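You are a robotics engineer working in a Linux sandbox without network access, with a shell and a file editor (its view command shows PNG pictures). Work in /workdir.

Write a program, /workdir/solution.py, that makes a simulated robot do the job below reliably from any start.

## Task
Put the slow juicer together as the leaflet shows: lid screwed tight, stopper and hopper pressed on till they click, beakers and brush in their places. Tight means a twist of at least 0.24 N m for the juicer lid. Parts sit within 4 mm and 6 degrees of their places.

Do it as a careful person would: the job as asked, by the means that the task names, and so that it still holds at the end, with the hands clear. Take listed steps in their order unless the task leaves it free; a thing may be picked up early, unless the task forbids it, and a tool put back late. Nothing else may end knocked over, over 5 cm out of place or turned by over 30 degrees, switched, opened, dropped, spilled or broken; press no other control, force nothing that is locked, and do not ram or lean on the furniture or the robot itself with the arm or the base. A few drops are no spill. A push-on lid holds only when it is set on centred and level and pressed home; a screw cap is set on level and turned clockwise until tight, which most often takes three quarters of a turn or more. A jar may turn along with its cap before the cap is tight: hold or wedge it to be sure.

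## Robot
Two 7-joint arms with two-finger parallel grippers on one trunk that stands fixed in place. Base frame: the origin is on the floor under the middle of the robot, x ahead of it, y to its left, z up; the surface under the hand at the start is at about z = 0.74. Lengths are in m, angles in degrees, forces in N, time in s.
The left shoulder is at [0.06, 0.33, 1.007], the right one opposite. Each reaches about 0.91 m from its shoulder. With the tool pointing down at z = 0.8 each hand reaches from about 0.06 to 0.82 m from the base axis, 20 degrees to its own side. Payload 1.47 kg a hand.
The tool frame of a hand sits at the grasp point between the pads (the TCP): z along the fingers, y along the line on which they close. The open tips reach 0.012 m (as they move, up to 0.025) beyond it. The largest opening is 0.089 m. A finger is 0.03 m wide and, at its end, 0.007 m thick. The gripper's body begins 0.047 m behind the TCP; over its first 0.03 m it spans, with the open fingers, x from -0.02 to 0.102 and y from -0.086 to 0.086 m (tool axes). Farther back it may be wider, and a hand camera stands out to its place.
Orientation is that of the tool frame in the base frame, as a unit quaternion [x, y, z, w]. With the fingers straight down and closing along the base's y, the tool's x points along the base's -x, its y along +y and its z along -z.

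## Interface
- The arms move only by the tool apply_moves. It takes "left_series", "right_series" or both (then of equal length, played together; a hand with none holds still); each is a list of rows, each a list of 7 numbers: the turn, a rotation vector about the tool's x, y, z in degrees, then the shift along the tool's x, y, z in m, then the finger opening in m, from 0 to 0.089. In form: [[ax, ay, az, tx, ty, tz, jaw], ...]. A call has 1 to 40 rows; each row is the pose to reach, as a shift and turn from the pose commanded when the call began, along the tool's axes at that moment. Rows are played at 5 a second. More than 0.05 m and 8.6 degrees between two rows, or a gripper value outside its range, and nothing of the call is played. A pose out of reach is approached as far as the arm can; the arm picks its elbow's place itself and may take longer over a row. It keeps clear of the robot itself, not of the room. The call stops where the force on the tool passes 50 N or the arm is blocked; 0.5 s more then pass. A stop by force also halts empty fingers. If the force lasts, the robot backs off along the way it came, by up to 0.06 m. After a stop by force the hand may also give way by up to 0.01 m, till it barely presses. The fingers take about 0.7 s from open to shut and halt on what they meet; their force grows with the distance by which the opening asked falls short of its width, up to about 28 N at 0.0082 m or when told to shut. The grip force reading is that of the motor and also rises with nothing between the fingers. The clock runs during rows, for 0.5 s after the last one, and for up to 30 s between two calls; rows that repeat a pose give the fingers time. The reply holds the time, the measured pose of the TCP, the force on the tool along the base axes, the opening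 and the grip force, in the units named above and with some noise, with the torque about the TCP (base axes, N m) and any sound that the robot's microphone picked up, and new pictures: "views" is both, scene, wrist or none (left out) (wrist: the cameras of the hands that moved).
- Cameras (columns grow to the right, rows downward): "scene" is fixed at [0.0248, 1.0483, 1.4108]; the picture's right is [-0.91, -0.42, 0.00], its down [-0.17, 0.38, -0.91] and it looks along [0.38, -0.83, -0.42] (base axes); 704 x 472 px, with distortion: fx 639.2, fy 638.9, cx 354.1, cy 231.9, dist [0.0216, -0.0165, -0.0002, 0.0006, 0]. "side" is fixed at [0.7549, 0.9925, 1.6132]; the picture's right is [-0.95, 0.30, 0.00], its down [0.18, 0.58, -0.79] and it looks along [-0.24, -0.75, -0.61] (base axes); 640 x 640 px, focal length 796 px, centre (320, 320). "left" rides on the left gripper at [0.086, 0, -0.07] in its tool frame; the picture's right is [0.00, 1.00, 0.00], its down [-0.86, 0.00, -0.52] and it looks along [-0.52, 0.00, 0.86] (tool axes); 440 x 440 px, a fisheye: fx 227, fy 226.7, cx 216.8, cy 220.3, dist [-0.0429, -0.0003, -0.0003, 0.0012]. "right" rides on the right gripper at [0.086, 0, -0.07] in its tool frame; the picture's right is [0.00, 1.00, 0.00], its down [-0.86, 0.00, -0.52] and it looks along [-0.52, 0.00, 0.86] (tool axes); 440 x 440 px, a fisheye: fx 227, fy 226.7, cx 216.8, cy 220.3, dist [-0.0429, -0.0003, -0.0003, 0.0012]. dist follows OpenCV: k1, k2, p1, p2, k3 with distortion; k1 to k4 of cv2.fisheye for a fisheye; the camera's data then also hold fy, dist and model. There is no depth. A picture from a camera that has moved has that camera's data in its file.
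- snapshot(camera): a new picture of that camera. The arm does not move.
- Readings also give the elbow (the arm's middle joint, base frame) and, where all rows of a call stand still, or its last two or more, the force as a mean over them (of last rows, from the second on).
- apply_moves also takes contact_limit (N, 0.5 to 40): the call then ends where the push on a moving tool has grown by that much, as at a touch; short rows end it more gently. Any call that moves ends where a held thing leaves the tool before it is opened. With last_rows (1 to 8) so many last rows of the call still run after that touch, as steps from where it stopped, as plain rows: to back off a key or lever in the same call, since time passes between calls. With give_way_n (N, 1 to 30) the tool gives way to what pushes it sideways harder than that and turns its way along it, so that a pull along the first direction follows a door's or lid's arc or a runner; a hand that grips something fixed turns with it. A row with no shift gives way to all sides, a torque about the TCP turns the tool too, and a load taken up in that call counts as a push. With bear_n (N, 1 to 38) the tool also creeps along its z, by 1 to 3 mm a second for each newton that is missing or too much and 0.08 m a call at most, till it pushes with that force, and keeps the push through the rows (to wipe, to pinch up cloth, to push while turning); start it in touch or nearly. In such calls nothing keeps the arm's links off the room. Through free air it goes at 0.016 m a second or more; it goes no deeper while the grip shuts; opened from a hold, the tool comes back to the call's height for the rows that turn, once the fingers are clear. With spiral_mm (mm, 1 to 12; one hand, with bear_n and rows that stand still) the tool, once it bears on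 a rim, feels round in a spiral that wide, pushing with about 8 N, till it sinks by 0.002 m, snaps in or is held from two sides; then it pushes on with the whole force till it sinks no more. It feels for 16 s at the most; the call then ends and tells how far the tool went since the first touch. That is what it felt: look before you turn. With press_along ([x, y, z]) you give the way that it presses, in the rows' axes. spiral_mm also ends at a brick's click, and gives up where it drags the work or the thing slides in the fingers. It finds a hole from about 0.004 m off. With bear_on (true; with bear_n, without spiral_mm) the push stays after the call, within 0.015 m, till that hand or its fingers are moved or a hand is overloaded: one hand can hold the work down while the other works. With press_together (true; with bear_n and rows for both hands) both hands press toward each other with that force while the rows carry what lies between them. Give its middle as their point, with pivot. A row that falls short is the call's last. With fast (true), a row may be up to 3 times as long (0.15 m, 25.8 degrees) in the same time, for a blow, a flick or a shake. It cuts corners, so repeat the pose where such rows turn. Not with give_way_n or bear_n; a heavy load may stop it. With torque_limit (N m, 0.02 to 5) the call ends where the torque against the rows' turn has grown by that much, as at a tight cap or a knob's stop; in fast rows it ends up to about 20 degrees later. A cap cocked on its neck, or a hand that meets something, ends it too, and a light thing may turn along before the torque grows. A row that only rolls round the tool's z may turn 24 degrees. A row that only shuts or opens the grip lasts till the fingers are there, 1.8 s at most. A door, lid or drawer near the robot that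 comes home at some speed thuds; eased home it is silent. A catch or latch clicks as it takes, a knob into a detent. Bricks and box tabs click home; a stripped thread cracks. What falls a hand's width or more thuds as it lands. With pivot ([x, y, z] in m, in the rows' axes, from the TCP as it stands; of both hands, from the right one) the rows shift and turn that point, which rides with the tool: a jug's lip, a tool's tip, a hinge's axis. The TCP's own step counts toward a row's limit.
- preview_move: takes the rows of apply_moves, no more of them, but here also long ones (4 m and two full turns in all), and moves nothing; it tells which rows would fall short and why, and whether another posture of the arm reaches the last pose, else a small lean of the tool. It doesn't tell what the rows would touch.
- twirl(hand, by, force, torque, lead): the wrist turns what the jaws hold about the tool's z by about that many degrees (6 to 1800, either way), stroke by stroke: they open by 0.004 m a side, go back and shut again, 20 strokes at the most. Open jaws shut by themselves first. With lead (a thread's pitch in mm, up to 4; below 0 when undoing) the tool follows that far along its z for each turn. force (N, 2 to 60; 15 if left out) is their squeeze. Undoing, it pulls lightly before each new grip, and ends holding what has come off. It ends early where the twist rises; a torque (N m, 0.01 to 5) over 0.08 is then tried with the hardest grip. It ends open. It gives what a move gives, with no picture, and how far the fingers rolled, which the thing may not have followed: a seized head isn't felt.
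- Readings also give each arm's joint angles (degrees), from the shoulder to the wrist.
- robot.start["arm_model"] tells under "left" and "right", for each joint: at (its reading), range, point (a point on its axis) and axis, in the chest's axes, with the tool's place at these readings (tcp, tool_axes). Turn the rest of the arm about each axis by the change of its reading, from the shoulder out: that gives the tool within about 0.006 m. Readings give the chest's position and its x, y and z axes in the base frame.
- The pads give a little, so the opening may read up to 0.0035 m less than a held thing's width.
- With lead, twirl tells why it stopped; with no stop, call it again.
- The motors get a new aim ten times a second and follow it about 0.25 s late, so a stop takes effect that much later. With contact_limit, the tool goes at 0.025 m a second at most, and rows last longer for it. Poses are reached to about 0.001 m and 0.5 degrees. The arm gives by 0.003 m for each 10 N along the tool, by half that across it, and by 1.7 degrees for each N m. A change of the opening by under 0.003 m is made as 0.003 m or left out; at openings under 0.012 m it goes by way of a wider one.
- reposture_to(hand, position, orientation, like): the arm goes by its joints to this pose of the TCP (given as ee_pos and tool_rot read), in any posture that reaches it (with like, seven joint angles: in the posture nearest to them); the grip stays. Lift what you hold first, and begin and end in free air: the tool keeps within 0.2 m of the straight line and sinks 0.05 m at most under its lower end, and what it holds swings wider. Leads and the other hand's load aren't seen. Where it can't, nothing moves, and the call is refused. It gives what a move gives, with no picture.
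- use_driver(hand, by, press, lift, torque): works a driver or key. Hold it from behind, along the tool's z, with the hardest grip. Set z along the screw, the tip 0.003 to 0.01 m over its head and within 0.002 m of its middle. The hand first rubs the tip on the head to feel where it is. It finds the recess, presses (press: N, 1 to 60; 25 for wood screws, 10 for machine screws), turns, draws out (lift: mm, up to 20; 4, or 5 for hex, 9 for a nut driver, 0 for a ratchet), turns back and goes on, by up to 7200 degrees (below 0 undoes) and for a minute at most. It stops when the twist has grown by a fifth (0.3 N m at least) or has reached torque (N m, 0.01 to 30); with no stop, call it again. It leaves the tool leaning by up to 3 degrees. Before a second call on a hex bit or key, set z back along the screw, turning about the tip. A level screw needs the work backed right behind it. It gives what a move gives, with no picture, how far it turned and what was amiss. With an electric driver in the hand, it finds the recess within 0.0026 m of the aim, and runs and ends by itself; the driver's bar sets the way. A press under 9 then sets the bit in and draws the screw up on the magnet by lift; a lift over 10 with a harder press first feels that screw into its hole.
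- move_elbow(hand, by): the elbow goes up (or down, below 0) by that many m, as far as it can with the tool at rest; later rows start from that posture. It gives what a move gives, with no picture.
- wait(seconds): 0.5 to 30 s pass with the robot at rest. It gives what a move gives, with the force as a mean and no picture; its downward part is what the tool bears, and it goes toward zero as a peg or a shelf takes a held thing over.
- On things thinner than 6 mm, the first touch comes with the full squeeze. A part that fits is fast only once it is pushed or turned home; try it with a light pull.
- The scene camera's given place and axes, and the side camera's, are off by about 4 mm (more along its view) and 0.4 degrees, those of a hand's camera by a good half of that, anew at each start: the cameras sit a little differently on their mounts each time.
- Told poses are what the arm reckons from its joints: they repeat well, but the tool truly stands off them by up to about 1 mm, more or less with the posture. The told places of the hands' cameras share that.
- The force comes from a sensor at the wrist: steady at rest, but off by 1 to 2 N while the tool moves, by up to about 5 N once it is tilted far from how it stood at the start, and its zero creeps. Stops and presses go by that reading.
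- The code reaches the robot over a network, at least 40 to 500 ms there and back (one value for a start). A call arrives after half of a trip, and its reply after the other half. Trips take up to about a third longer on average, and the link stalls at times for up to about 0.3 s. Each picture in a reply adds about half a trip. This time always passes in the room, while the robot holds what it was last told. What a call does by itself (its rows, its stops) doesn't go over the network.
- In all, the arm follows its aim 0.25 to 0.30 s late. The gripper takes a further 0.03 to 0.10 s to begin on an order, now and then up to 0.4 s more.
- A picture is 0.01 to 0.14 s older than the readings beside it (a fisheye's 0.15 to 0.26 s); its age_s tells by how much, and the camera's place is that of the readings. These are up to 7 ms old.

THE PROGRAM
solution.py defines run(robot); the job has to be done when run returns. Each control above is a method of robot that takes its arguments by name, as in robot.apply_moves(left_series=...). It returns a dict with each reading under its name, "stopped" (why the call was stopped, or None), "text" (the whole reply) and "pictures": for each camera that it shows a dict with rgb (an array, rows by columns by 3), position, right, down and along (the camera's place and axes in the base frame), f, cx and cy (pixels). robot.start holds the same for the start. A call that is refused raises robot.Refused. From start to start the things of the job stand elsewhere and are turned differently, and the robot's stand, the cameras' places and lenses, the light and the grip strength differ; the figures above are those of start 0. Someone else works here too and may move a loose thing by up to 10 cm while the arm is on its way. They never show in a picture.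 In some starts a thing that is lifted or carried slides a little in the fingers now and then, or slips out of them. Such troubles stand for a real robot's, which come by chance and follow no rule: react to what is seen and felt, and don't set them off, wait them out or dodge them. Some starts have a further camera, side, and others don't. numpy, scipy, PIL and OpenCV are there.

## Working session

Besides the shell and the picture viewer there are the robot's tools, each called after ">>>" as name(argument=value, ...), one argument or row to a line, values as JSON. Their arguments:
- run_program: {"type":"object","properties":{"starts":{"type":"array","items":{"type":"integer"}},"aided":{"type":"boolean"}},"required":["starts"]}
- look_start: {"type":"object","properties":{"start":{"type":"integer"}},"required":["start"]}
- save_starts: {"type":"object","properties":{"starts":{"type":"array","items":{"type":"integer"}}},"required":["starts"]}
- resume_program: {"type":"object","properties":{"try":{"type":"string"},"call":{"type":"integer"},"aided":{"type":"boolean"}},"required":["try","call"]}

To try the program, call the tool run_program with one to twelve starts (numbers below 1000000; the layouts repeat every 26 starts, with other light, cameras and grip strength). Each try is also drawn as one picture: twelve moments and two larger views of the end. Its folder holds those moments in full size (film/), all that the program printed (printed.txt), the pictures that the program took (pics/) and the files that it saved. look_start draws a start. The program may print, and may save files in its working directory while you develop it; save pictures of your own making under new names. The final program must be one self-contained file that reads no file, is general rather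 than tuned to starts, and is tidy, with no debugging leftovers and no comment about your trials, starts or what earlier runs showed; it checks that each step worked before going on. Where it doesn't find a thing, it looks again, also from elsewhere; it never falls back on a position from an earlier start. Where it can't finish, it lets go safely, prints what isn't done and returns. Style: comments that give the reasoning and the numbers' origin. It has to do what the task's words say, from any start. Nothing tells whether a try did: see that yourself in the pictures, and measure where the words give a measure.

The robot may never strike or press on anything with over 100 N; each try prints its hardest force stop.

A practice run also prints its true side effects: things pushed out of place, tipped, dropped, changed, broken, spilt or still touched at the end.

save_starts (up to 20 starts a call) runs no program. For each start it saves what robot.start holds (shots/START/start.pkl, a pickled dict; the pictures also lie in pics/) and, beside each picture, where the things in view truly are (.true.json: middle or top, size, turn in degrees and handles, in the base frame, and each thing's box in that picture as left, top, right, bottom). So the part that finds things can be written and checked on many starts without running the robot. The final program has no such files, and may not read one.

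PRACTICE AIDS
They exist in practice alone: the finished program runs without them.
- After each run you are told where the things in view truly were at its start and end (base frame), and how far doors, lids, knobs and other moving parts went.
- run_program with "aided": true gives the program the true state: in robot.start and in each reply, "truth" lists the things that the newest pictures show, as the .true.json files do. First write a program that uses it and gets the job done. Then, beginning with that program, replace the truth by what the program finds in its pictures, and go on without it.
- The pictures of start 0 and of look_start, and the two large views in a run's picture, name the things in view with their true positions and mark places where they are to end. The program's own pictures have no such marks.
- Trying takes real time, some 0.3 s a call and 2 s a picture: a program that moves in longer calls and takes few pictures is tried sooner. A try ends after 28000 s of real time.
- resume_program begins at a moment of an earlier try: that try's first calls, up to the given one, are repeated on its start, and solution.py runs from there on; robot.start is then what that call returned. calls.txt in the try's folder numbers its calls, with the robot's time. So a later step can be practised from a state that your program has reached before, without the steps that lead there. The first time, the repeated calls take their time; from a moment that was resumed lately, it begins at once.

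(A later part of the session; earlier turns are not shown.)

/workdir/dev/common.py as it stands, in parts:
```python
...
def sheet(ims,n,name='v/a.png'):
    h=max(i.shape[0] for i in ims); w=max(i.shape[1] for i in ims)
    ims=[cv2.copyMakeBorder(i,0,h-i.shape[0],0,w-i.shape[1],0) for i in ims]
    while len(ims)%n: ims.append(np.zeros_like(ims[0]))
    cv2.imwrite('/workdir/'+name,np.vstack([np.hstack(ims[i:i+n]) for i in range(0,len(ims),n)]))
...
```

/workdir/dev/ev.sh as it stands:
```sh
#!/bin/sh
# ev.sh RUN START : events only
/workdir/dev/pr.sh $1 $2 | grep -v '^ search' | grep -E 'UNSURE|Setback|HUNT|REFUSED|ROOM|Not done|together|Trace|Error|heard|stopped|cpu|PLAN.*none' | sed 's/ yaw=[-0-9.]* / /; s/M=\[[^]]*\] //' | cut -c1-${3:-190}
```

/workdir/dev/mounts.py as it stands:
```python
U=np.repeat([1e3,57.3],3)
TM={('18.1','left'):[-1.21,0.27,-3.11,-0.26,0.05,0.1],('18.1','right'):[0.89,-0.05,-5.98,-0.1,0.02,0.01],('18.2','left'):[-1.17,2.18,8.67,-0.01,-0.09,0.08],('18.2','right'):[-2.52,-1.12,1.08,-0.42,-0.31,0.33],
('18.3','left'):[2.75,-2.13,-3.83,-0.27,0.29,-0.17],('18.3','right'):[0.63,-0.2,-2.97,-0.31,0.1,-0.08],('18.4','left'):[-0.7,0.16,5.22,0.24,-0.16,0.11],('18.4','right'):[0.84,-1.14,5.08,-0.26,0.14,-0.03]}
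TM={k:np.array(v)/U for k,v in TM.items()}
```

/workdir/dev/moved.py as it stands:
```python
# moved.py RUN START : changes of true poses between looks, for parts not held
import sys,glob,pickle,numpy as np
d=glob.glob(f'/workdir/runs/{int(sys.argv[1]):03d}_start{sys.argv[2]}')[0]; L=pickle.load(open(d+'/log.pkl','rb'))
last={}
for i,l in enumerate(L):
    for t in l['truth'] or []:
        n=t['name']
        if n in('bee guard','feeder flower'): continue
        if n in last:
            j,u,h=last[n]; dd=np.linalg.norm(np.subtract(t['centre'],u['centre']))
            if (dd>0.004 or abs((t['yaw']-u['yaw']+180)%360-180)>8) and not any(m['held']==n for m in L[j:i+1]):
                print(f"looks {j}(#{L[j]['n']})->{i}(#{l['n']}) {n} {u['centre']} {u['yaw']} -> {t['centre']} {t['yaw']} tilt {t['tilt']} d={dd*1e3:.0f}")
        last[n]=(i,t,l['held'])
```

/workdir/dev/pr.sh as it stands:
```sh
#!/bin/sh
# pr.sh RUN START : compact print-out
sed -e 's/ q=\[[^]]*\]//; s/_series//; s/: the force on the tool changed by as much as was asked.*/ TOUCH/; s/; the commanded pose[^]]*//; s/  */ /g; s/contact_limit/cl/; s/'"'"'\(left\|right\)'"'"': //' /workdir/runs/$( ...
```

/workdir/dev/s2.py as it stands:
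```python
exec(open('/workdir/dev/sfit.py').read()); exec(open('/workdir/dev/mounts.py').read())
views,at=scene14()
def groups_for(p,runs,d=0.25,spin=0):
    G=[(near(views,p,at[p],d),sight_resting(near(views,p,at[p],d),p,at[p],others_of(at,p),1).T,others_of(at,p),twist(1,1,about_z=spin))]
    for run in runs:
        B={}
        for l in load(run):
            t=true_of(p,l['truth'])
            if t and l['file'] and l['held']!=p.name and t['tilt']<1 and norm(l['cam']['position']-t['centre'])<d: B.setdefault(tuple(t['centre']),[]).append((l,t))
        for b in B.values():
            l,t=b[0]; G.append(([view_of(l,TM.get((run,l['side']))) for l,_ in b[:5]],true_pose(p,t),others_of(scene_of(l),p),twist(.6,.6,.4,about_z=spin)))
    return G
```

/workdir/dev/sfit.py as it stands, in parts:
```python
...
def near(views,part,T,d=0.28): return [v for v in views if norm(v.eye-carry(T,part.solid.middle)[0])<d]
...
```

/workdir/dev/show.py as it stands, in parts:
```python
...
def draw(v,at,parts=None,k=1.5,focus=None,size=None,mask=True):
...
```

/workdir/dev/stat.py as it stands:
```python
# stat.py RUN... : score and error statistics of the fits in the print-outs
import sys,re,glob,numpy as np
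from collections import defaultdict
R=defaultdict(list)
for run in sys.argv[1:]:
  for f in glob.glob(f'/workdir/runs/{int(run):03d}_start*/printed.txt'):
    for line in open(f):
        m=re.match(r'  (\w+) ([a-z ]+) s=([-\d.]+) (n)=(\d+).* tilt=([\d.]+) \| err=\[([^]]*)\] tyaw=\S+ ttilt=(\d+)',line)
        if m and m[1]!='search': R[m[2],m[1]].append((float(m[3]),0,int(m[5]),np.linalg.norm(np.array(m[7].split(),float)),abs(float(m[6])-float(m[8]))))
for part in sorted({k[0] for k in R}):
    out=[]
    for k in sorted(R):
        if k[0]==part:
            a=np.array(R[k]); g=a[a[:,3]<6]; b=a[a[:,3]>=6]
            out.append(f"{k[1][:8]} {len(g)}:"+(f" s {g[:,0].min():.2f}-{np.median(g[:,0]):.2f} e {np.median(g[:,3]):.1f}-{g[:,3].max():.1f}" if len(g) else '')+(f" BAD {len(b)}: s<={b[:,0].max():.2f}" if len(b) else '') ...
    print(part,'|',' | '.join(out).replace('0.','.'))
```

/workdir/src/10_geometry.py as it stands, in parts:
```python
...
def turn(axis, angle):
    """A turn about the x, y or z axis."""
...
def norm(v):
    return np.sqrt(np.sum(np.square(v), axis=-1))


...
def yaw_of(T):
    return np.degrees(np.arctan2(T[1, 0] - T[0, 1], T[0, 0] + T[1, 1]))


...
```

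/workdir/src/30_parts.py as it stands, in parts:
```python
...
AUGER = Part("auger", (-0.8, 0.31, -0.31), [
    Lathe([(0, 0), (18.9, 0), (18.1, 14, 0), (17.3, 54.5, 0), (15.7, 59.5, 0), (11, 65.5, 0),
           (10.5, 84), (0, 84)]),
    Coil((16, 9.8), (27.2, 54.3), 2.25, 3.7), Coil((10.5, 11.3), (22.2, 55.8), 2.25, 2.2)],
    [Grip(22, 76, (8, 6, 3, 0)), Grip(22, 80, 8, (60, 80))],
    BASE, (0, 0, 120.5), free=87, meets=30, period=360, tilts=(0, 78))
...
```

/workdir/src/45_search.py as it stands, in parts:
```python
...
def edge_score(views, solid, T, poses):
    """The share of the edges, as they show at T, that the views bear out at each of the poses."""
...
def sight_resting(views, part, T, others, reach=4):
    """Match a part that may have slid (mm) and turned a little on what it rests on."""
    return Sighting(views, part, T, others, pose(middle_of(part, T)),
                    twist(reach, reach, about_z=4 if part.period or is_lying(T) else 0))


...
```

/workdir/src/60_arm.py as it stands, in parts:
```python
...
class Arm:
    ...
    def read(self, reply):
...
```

```bash
cd /workdir; for s in 1 2; do echo == $s; dev/ev.sh 19 $s 200; python dev/moved.py 19 $s; done; python dev/stat.py 19
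```

```text
== 1
ROOM wall=-0.482 leaflet=[813.1 -29.3] -0.2
 #40 t=85.8 apply r p=[576.2 72.9 815.2] F=[-0.3, 0.3, 0.2] w=58.1 {9, 'cl': 4} ["stopped in row 9 (right hand) TOUCH
 #58 t=113.5 apply r p=[ 589.9 -119.3 814.9] F=[-0.1, 0.0, 0.3] w=57.1 {9, 'cl': 4} ["stopped in row 9 (right hand) TOUCH
 #102 t=182.2 apply l p=[579. 26.2 907.2] F=[0.8, -0.1, -0.1] w=5.0 {29, 'cl': 4} ["stopped in row 29 (left hand) TOUCH
 #124 t=217.5 apply r p=[577.5 53.2 905. ] F=[-0.4, 0.2, -0.2] w=20.1 {11, 'cl': 4} ["stopped in row 8 (right hand) TOUCH
 #137 t=236.2 apply r p=[570.9 -85.7 926.7] F=[-0.4, -0.2, -0.3] w=0.0 {11, 'cl': 3} ["stopped in row 10 (right hand) TOUCH
 #140 t=242.1 apply l p=[576.7 52.8 914.5] F=[0.2, 0.0, 0.3] w=0.0 {11, 'cl': 3} ["stopped in row 9 (left hand) TOUCH
 #142 t=245.2 apply l p=[578.4 52.4 913.2] F=[-6.9, 3.1, 20.0] w=0.0 {5, 'bear_n': 20} ['heard: snap']
 #194 t=333.0 apply r p=[700.5 -72.7 935.9] F=[-0.7, 1.1, -0.3] w=0.0 {40} ['stopped in row 10 (right hand): the held thing left the tool]
Setback: the auger slipped out of the fingers
HUNT auger c=[ 788.2 -128.9 767.4] tilt=78.0 | err=[-0.8 1.1 0.4] tyaw=-1.0 ttilt=77 7s
 #223 t=395.4 apply r p=[ 393.3 -176.5 824.8] F=[-2.8, 3.5, 0.1] w=22.1 {23, 'cl': 4} ["stopped in row 20 (right hand) TOUCH
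 #240 t=428.8 apply r p=[583.1 -22.6 953.4] F=[-0.2, -0.2, 0.2] w=21.5 {21, 'cl': 4} ["stopped in row 21 (right hand) TOUCH
 #259 t=462.2 apply r p=[581.3 -15.1 991.2] F=[-0.9, 1.2, 0.3] w=41.3 {12, 'cl': 4} ["stopped in row 11 (right hand) TOUCH
 #268 t=496.5 twirl r p=[581.2 -19.8 988.1] F=[-0.1, 0.3, -0.2] w=62.7 {'by': 720, 'torque': 0.38, 'lead': 4} ['fingers rolled: 185.0', 'strokes: 3', 'stopped: the twist at the wrist rose to the torqu
 #269 t=509.4 twirl r p=[579.9 -18.6 987.8] F=[-0.2, 0.3, -0.4] w=62.4 {'by': 45, 'torque': 0.38, 'lead': 4} ['fingers rolled: 9.0', 'strokes: 2', 'stopped: the twist at the wrist rose to the torque a
 #292 t=548.8 apply l p=[ 549. 8.2 1027.1] F=[0.5, 0.0, 0.9] w=5.0 {13, 'cl': 4} ["stopped in row 13 (left hand) TOUCH
 #304 t=566.4 apply r p=[ 583.7 -22.7 1036. ] F=[-0.3, -0.3, 0.8] w=80.5 {11, 'cl': 3} ["stopped in row 10 (right hand) TOUCH
 #306 t=570.8 apply r p=[ 583.8 -22.9 1033.3] F=[-2.2, -1.8, 18.1] w=81.8 {5, 'bear_n': 20} ['heard: snap']
 #307 t=571.9 apply r p=[ 582.6 -22.8 1060.2] F=[-0.3, -0.3, 0.4] w=79.9 {4} ['stopped in row 4 (right hand): the held thing left the tool]
 #323 t=603.8 apply r p=[ 580.6 -23. 1051.1] F=[-1.2, 0.6, 0.2] w=28.4 {28, 'cl': 4} ["stopped in row 28 (right hand) TOUCH
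 #345 t=640.1 apply l p=[502.8 -84.3 824.1] F=[0.3, 0.3, 0.4] w=15.8 {21, 'cl': 4} ["stopped in row 21 (left hand) TOUCH
The juicer is put together.
cpu 59.920020267
looks 34(#190)->35(#198) auger [0.737, -0.066, 0.782] 125.0 -> [0.789, -0.13, 0.767] -1.0 tilt 77 d=84
looks 47(#266)->48(#273) juicer lid [0.583, -0.021, 0.947] 89.0 -> [0.584, -0.023, 0.944] -90.0 tilt 0 d=4
looks 61(#349)->62(#364) cleaning brush [0.527, -0.079, 0.808] 1.0 -> [0.53, -0.082, 0.808] -87.0 tilt 0 d=4
== 2
ROOM wall=-0.482 leaflet=[819. -24.2] 0.2
 #42 t=93.6 apply l p=[589.8 64.9 815.3] F=[-0.4, -0.2, 0.4] w=56.0 {9, 'cl': 4} ["stopped in row 9 (left hand) TOUCH
 #61 t=124.3 apply r p=[ 590.1 -125. 815.4] F=[0.1, 0.0, 0.6] w=56.3 {9, 'cl': 4} ["stopped in row 9 (right hand) TOUCH
 #105 t=196.1 apply l p=[589.8 19.1 907.9] F=[-0.8, 0.1, 2.9] w=4.9 {29, 'cl': 4} ["stopped in row 29 (left hand) TOUCH
 #125 t=225.9 apply l p=[590.2 44.9 900.6] F=[-0.2, -0.1, 0.5] w=20.6 {11, 'cl': 4} ["stopped in row 10 (left hand) TOUCH
 #137 t=247.7 apply r p=[590.6 -96.5 925.5] F=[0.2, -0.3, 0.1] w=0.0 {11, 'cl': 3} ["stopped in row 9 (right hand) TOUCH
 #140 t=253.4 apply l p=[589. 44.8 914.6] F=[-0.1, 0.2, 0.0] w=0.0 {11, 'cl': 3} ["stopped in row 8 (left hand) TOUCH
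 #143 t=258.2 apply l p=[590.8 44.7 913.1] F=[-10.5, 5.8, 28.7] w=0.0 {5, 'bear_n': 29} ['heard: snap']
PLAN carriage none
REFUSED reposture_to it found no way there; nothing moved {'hand': 'left', 'position': [0.591, -0.025, 1.042], 'orientation': [-0.602, 0.788, -0.079, -0.104], 'like': [38.863, 32.569, -16.804, 62.913,
 see_held auger s=0.18 n=77 UNSURE c=[597.6 -25.2 988. ] tilt=9.3 | err=[-11.4 -0.2 -4. ] tyaw=-76.0 ttilt=29 d=13.0
 #202 t=359.8 apply l p=[ 594.3 -23. 1035.5] F=[2.6, 0.4, -0.1] w=24.5 {3, 'cl': 4} ["stopped in row 1 (left hand) TOUCH
 see_held auger s=0.30 n=105 UNSURE c=[601. -22.9 982.4] tilt=12.9 | err=[-11. 0.1 -1.6] tyaw=-76.0 ttilt=33 d=16.4
 #206 t=367.2 apply l p=[ 606.2 -22.6 1016.4] F=[0.6, 0.7, -0.4] w=24.5 {5, 'bear_n': 6, 'spiral_mm': 4} ['the left tool went since the first touch: [0.0106, 0.0, -0.0151]', 'stopped in row 5 (left ha
Setback: the auger does not go down
 see_held auger s=0.29 n=249 UNSURE c=[584.4 -54.2 990.1] tilt=20.0 | err=[-24.6 -49.2 -5.9] tyaw=-74.0 ttilt=42 d=38.7
 #215 t=385.3 apply l p=[ 591.5 -20.9 1005.4] F=[-0.4, 0.5, -1.1] w=22.4 {3, 'cl': 4} ["stopped in row 3 (left hand) TOUCH
 see_held auger s=0.22 n=214 UNSURE c=[587. -47.9 944. ] tilt=19.0 | err=[-20. -50.9 -14. ] tyaw=-71.0 ttilt=50 d=32.6
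 #219 t=402.8 apply l p=[592.5 -14.7 986.8] F=[0.0, 0.0, 0.6] w=22.0 {5, 'bear_n': 6, 'spiral_mm': 4} ['the left tool went since the first touch: [0.0004, 0.0064, -0.0159]', 'stopped in row 5 (left ha
Setback: the auger does not go down
 see_held auger s=-0.00 n=158 UNSURE c=[401. 210.2 816.7] tilt=0.4 | err=[-12. -37.8 -11.3] tyaw=-73.0 ttilt=58 d=1.2
 confirm auger s=0.30 n=178 UNSURE c=[411. 222.2 782. ] tilt=0.0 | err=[ -3. -16.8 15. ] tyaw=-53.0 ttilt=76
Setback: the auger is not where it was
HUNT auger c=[413.3 240.2 767. ] tilt=78.0 | err=[-0.7 1.2 -0. ] tyaw=-53.0 ttilt=76 6s
 #261 t=489.5 apply l p=[590. -25.4 953.4] F=[0.0, 0.3, 0.4] w=21.7 {21, 'cl': 4} ["stopped in row 21 (left hand) TOUCH
 #282 t=531.0 apply r p=[591.3 -28.3 991.7] F=[-0.1, -0.5, 0.1] w=41.3 {12, 'cl': 4} ["stopped in row 12 (right hand) TOUCH
 #292 t=568.6 twirl r p=[588.7 -28.3 987.9] F=[0.5, 0.0, 0.0] w=62.6 {'by': 720, 'torque': 0.38, 'lead': 4} ['fingers rolled: 184.0', 'strokes: 4', 'stopped: the twist at the wrist rose to the torque 
 #293 t=580.8 twirl r p=[589.3 -28.8 988.5] F=[0.8, 0.0, 0.0] w=62.3 {'by': 45, 'torque': 0.38, 'lead': 4} ['fingers rolled: 2.0', 'strokes: 2', 'stopped: the twist at the wrist rose to the torque ask
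 #319 t=623.1 apply l p=[ 577.1 15.4 1027. ] F=[-0.4, -0.6, 1.6] w=4.6 {13, 'cl': 4} ["stopped in row 13 (left hand) TOUCH
 #331 t=639.1 apply r p=[ 589.6 -28.6 1037.1] F=[0.1, -0.1, 1.0] w=80.1 {11, 'cl': 3} ["stopped in row 10 (right hand) TOUCH
 #334 t=645.6 apply r p=[ 590.3 -28.8 1032. ] F=[-4.3, -2.9, 27.6] w=85.8 {5, 'bear_n': 29} ['heard: snap']
 #335 t=646.9 apply r p=[ 589.1 -29.7 1050.4] F=[0.6, -0.2, 0.2] w=80.1 {4} ['stopped in row 4 (right hand): the held thing left the tool]
 #351 t=677.7 apply r p=[ 587. -27.9 1051.3] F=[0.2, 0.1, 1.2] w=28.0 {28, 'cl': 4} ["stopped in row 28 (right hand) TOUCH
 #374 t=719.2 apply l p=[507.5 -86.8 822.2] F=[-0.1, 0.3, 1.9] w=16.1 {21, 'cl': 4} ["stopped in row 21 (left hand) TOUCH
The juicer is put together.
cpu 60.568044807
looks 33(#192)->34(#200) juicing bowl [0.601, -0.027, 0.876] -90.0 -> [0.593, -0.029, 0.892] -88.0 tilt 17 d=18
looks 33(#192)->34(#200) wiper frame [0.591, -0.03, 0.888] 91.0 -> [0.579, -0.032, 0.906] 93.0 tilt 23 d=22
looks 33(#192)->34(#200) strainer cone [0.59, -0.031, 0.893] -91.0 -> [0.578, -0.032, 0.907] -89.0 tilt 20 d=18
looks 33(#192)->34(#200) spout stopper [0.591, 0.045, 0.878] -93.0 -> [0.581, 0.043, 0.896] -92.0 tilt 17 d=21
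looks 34(#200)->35(#204) wiper frame [0.579, -0.032, 0.906] 93.0 -> [0.58, -0.032, 0.9] 93.0 tilt 15 d=6
looks 34(#200)->35(#204) strainer cone [0.578, -0.032, 0.907] -89.0 -> [0.581, -0.032, 0.904] -89.0 tilt 15 d=4
looks 35(#204)->36(#210) juicing bowl [0.594, -0.029, 0.889] -88.0 -> [0.598, -0.028, 0.876] -89.0 tilt 0 d=14
looks 35(#204)->36(#210) wiper frame [0.58, -0.032, 0.9] 93.0 -> [0.587, -0.03, 0.888] 91.0 tilt 0 d=14
looks 35(#204)->36(#210) strainer cone [0.581, -0.032, 0.904] -89.0 -> [0.589, -0.03, 0.893] -88.0 tilt 0 d=14
looks 35(#204)->36(#210) spout stopper [0.582, 0.043, 0.893] -92.0 -> [0.587, 0.044, 0.878] -92.0 tilt 0 d=16
looks 38(#217)->39(#223) spout stopper [0.587, 0.044, 0.878] -92.0 -> [0.591, 0.046, 0.878] -94.0 tilt 0 d=4
looks 51(#290)->52(#297) spout stopper [0.592, 0.045, 0.878] -94.0 -> [0.588, 0.044, 0.878] -93.0 tilt 0 d=4
looks 51(#290)->52(#297) juicer lid [0.591, -0.029, 0.947] 79.0 -> [0.589, -0.03, 0.944] -99.0 tilt 0 d=4
looks 66(#378)->67(#392) cleaning brush [0.531, -0.082, 0.808] -7.0 -> [0.534, -0.086, 0.808] -92.0 tilt 0 d=5
auger | confirm 7: s .53-.63 e 2.2-2.9 BAD 1: s<=.30 | find_par 2: s .51-.53 e .4-.6 | see_held 3: s .54-.63 e 1.9-2.2 BAD 6: s<=.34 | sight_se 2: s .45-.49 e 1.9-2.0
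base | confirm 15: s .64-.68 e 1.1-1.5 | find_par 2: s .77-.79 e .7-.8
cleaning brush | confirm 4: s .64-.66 e 1.1-3.0 | find_par 2: s .72-.72 e .9-1.4 | review 7: s .65-.71 e 1.2-1.8 | see_held 2: s .69-.71 e 2.0-2.7 | sight_se 3: s .62-.65 e 2.6-3.0 BAD 1: s<=.66
foam sieve | confirm 4: s .72-.74 e .9-1.1 | find_par 2: s .75-.78 e 1.1-1.3 | review 2: s .68-.71 e .7-.7 | see_held 2: s .75-.81 e 1.6-2.0 | sight_se 2: s .81-.86 e .6-.8
food pusher | confirm 2: s .78-.81 e 1.0-1.4 | find_par 2: s .66-.67 e .7-.8 | review 8: s .51-.64 e 1.0-1.7 | see_held 2: s .74-.76 e 1.0-1.1 | sight_se 2: s .66-.70 e 1.0-1.3
juice beaker | confirm 4: s .73-.88 e .6-1.2 | find_par 2: s .73-.73 e 1.2-1.5 | see_held 2: s .83-.84 e 1.6-1.6 | sight_se 2: s .90-.90 e 1.9-2.2
juicer hopper | confirm 8: s .72-.80 e .9-1.3 | find_par 2: s .72-.73 e 1.0-1.2 | review 3: s .69-.80 e 1.3-2.0 | see_held 2: s .67-.70 e 1.8-2.2 | sight_se 4: s .71-.80 e 1.1-1.9
juicer lid | confirm 6: s .58-.68 e 1.2-1.7 | find_par 2: s .52-.54 e .9-1.2 | review 2: s .56-.59 e .8-.9 | see_held 2: s .64-.71 e 1.4-1.8 | sight_se 5: s .60-.71 e .9-1.3
juicing bowl | confirm 10: s .58-.71 e .8-1.8 | find_par 2: s .66-.67 e .8-.8 | review 2: s .47-.54 e 1.2-1.9 | see_held 2: s .63-.66 e .8-1.1 | sight_se 2: s .72-.73 e .7-1.1
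pulp beaker | confirm 2: s .84-.85 e .8-.9 | find_par 2: s .74-.80 e .9-1.3 | see_held 2: s .75-.82 e .8-.8 | sight_se 2: s .82-.84 e 1.2-1.4
spout stopper | confirm 4: s .64-.76 e .9-1.2 | find_par 2: s .67-.69 e .7-.7 | review 2: s .82-.83 e .8-.8 | see_held 3: s .44-.47 e .6-1.1 | sight_se 4: s .63-.71 e .4-.9
strainer cone | confirm 2: s .70-.74 e 1.0-1.0 | find_par 2: s .72-.76 e .7-.9 | review 3: s .67-.72 e .6-1.1 | see_held 2: s .68-.72 e .4-.4 | sight_se 2: s .74-.77 e 1.0-1.3
wiper frame | confirm 2: s .81-.81 e .7-.9 | find_par 2: s .75-.76 e .8-.8 | review 1: s .80-.80 e 1.6-1.6 | see_held 2: s .78-.79 e .9-1.1 | sight_se 2: s .82-.83 e .8-.8
```

View /workdir/runs/019_start1/film.png

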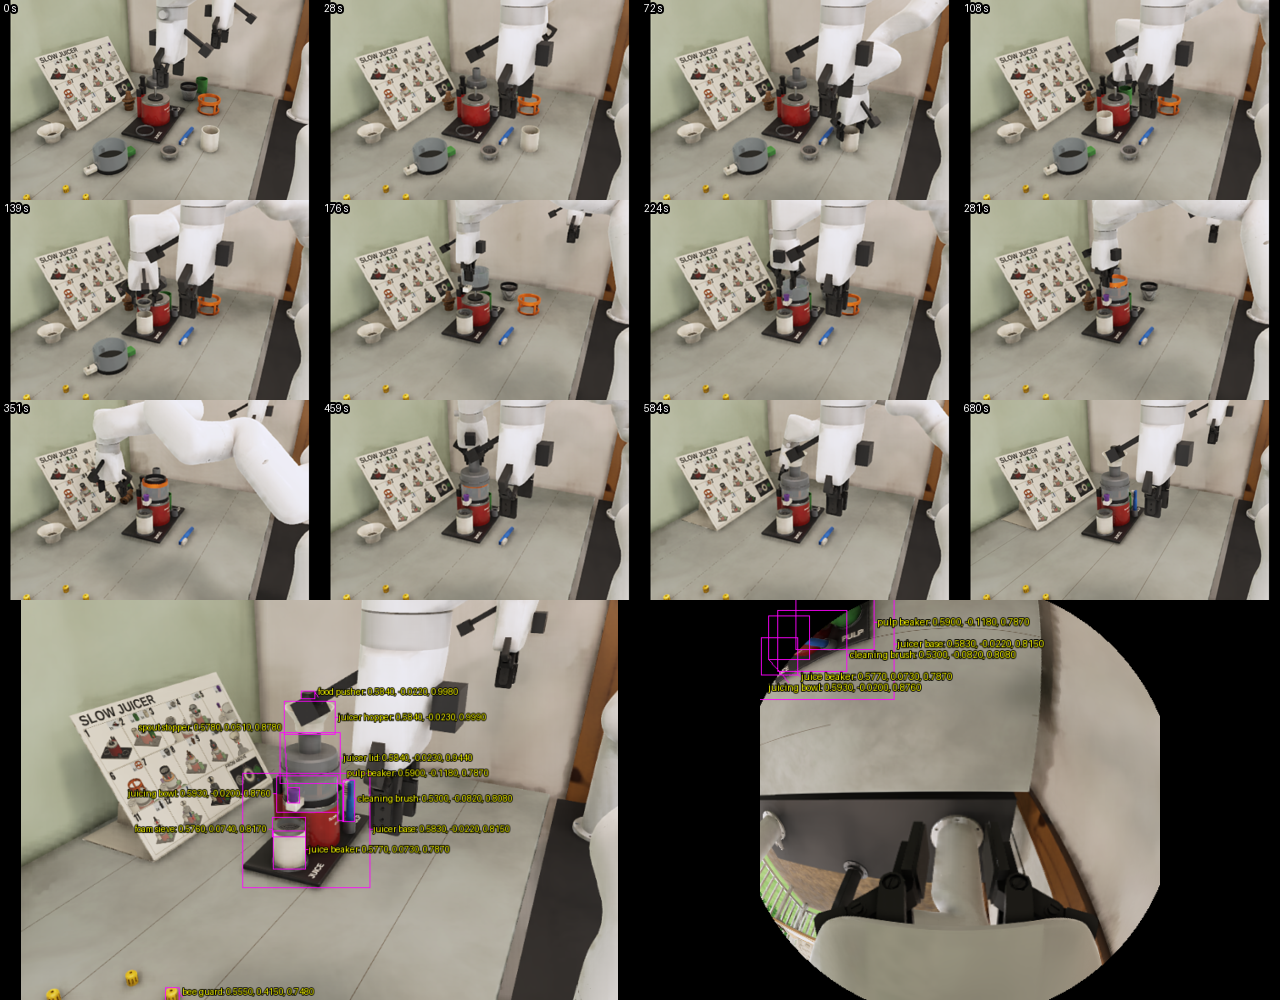

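```bash
cd /workdir && sed -i "s/grep -v '^ search' |/grep -v '^ search' | grep -v 'TOUCH\$' | grep -v 'heard: snap' | grep -v 'rose to the torque' |/" dev/ev.sh && awk '/#186 /,/#203 /' runs/019_start2/printed.txt | sed 's/  */ /g' | cut -c1-260; python dev/show.py 19.2 33 34 36
```

```text
 #186 t=334.7 repos r p=[ 381.7 -147.2 1047.4] F=[0.4, -0.5, -0.1] M=[0.08, 0.07, 0.0] w=88.9 q=[-9, -26, 31, 124, 13, 78, 17] {} 
 #187 t=336.2 repos r p=[ 299.9 -329.9 1046.7] F=[0.5, 0.1, -0.4] M=[-0.01, 0.09, 0.0] w=88.9 q=[-10, -49, 6, 142, 5, 86, -6] {} 
 #188 t=337.4 apply l p=[ 300.1 329.8 1047.1] F=[-0.3, 0.3, 0.2] M=[-0.05, -0.05, 0.0] w=42.0 q=[-10, -48, 6, 142, 5, 86, -6] {'left_series': 1} 
 #189 t=339.2 repos l p=[ 577.1 245.1 1080.2] F=[-0.3, 0.2, 0.0] M=[-0.05, -0.04, 0.0] w=42.0 q=[8, 6, 1, 92, 0, 79, 28] {} 
 #190 t=341.1 repos l p=[732. 23.5 881.7] F=[0.0, 0.2, 0.1] M=[-0.04, 0.01, -0.01] w=42.0 q=[32, 60, -10, 42, -4, 71, 62] {} 
 #191 t=342.2 wait l p=[732.2 23.9 882. ] F=[-0.1, 0.2, 0.6] M=[-0.05, 0.01, -0.01] w=42.0 q=[32, 60, -10, 42, -4, 71, 62] {} 
 confirm auger s=0.72 n=150 c=[744.9 34.6 782. ] yaw=53.3 tilt=0.0 | err=[-1.1 0.6 0. ] tyaw=70.0 ttilt=0
 review juicer hopper s=0.81 n=224 c=[759.2 186. 761. ] yaw=0.4 tilt=0.0 | err=[-0.8 1. 0. ] tyaw=90.0 ttilt=0
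 review food pusher s=0.51 n=120 c=[ 722.5 -254.6 788. ] yaw=0.1 tilt=0.0 | err=[-0.5 -1.6 0. ] tyaw=131.0 ttilt=0
 #193 t=345.0 apply l p=[741.6 30.9 834. ] F=[0.1, 0.3, 0.1] M=[-0.05, 0.02, 0.0] w=42.0 q=[31, 67, -11, 38, -4, 69, 67] {'left_series': 4, 'contact_limit': 6} 
 #194 t=346.2 apply l p=[741.3 30.5 834. ] F=[0.0, 0.2, 0.5] M=[-0.04, -0.01, -0.01] w=22.0 q=[32, 67, -11, 38, -4, 69, 67] {'left_series': 1} 
 #195 t=348.0 apply l p=[741.2 31. 869.3] F=[-0.1, 0.3, -0.9] M=[-0.04, 0.0, -0.01] w=22.0 q=[31, 67, -11, 32, -4, 75, 66] {'left_series': 6} 
PLAN carriage none
 #196 t=351.6 apply l p=[740.8 31.4 888.1] F=[-0.2, 0.5, -0.7] M=[-0.09, -0.02, -0.02] w=22.0 q=[30, 70, -12, 23, -2, 81, 65] {'left_series': 5} ['left hand out of reach, approached as far as the arm can: row 2 (row 2: the arm is stretched; short by 0.015 m an
REFUSED reposture_to it found no way there; nothing moved {'hand': 'left', 'position': [0.591, -0.025, 1.042], 'orientation': [-0.602, 0.788, -0.079, -0.104], 'like': [38.863, 32.569, -16.804, 62.913, 23.852, 83.643, -82.683]}
 #197 t=354.1 repos l p=[678.2 -2.7 965.9] F=[1.8, 2.2, -1.5] M=[0.12, -0.18, -0.02] w=22.0 q=[34, 51, -14, 44, 10, 81, -9] {} 
 #198 t=356.3 repos l p=[ 594.2 -24.4 1043.9] F=[5.6, 0.3, 0.6] M=[-0.09, -0.58, 0.03] w=24.5 q=[36, 31, -12, 64, 21, 82, -82] {} 
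 #199 t=357.4 wait l p=[ 594. -24.4 1044.2] F=[5.1, 0.4, 0.8] M=[-0.08, -0.54, 0.03] w=24.5 q=[36, 32, -12, 64, 21, 82, -82] {} 
 see_held auger s=0.18 n=77 UNSURE c=[597.6 -25.2 988. ] yaw=-90.4 tilt=9.3 | err=[-11.4 -0.2 -4. ] tyaw=-76.0 ttilt=29 d=13.0
 confirm base s=0.65 n=241 c=[588.7 -29.4 814.5] yaw=-89.6 tilt=0.0 | err=[-1.3 0.6 -0.5] tyaw=-90.0 ttilt=0
 #201 t=358.5 apply l p=[ 594. -23.2 1038.9] F=[7.7, -0.1, 2.9] M=[-0.12, -0.75, 0.01] w=24.5 q=[36, 30, -12, 67, 21, 79, -82] {'left_series': 1} 
 #202 t=359.8 apply l p=[ 594.3 -23. 1035.5] F=[2.6, 0.4, -0.1] M=[-0.03, -0.24, 0.01] w=24.5 q=[37, 29, -12, 69, 20, 78, -82] {'left_series': 3, 'contact_limit': 4} ["stopped in row 1 (left hand): the force on the tool changed by as much as was asked; the com
 #203 t=361.0 wait l p=[ 594.4 -23. 1035.7] F=[2.4, 0.6, 0.0] M=[-0.03, -0.26, 0.02] w=24.5 q=[37, 29, -12, 69, 20, 78, -82] {} 
```

View /workdir/v/a.png

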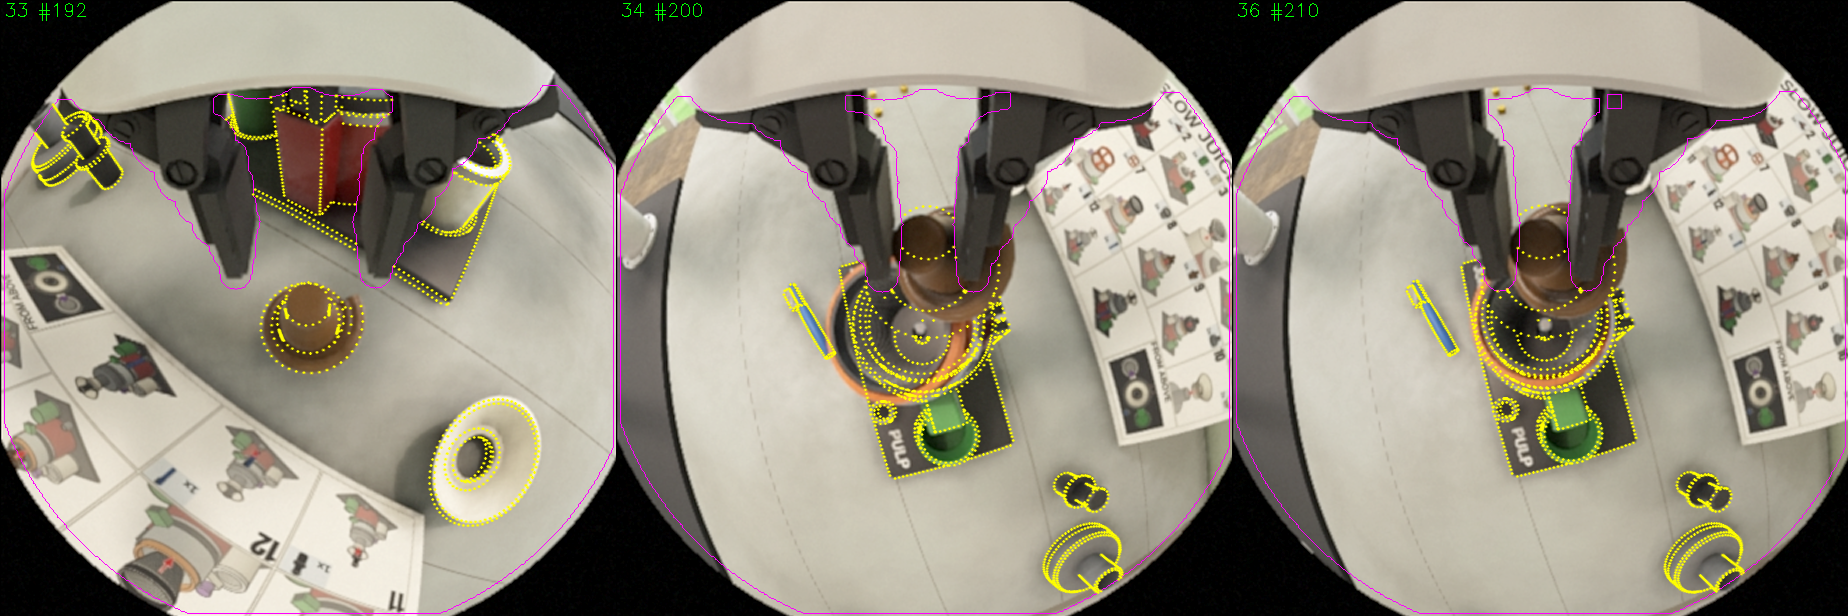

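```bash
cd /workdir && cat > /tmp/z.py <<'E'
exec(open('/workdir/dev/s2.py').read())
vs=near(views,AUGER,at[AUGER],0.24); print(len(vs), yaw_of(at[AUGER]))
vs=sorted(vs,key=lambda v:norm(v.eye-at[AUGER][:3,3]))[:4]
T=sight_resting(vs,AUGER,at[AUGER],[],1).T; print(yaw_of(T))
sheet([draw(v,at,[],focus=AUGER,size=330,mask=False) for v in vs]+[draw(v,at,[AUGER],focus=AUGER,size=330,mask=False) for v in vs],len(vs))
for a in range(-60,61,15): print(a,'%.2f'%edge_score(vs,AUGER.solid,T@turn('z',a),(T@turn('z',a))[None])[0],end='; ')
E
python /tmp/z.py
```

```text
6 177.0
177.4823392875015
-60 0.48; -45 0.50; -30 0.53; -15 0.57; 0 0.55; 15 0.58; 30 0.52; 45 0.52; 60 0.50; 
```

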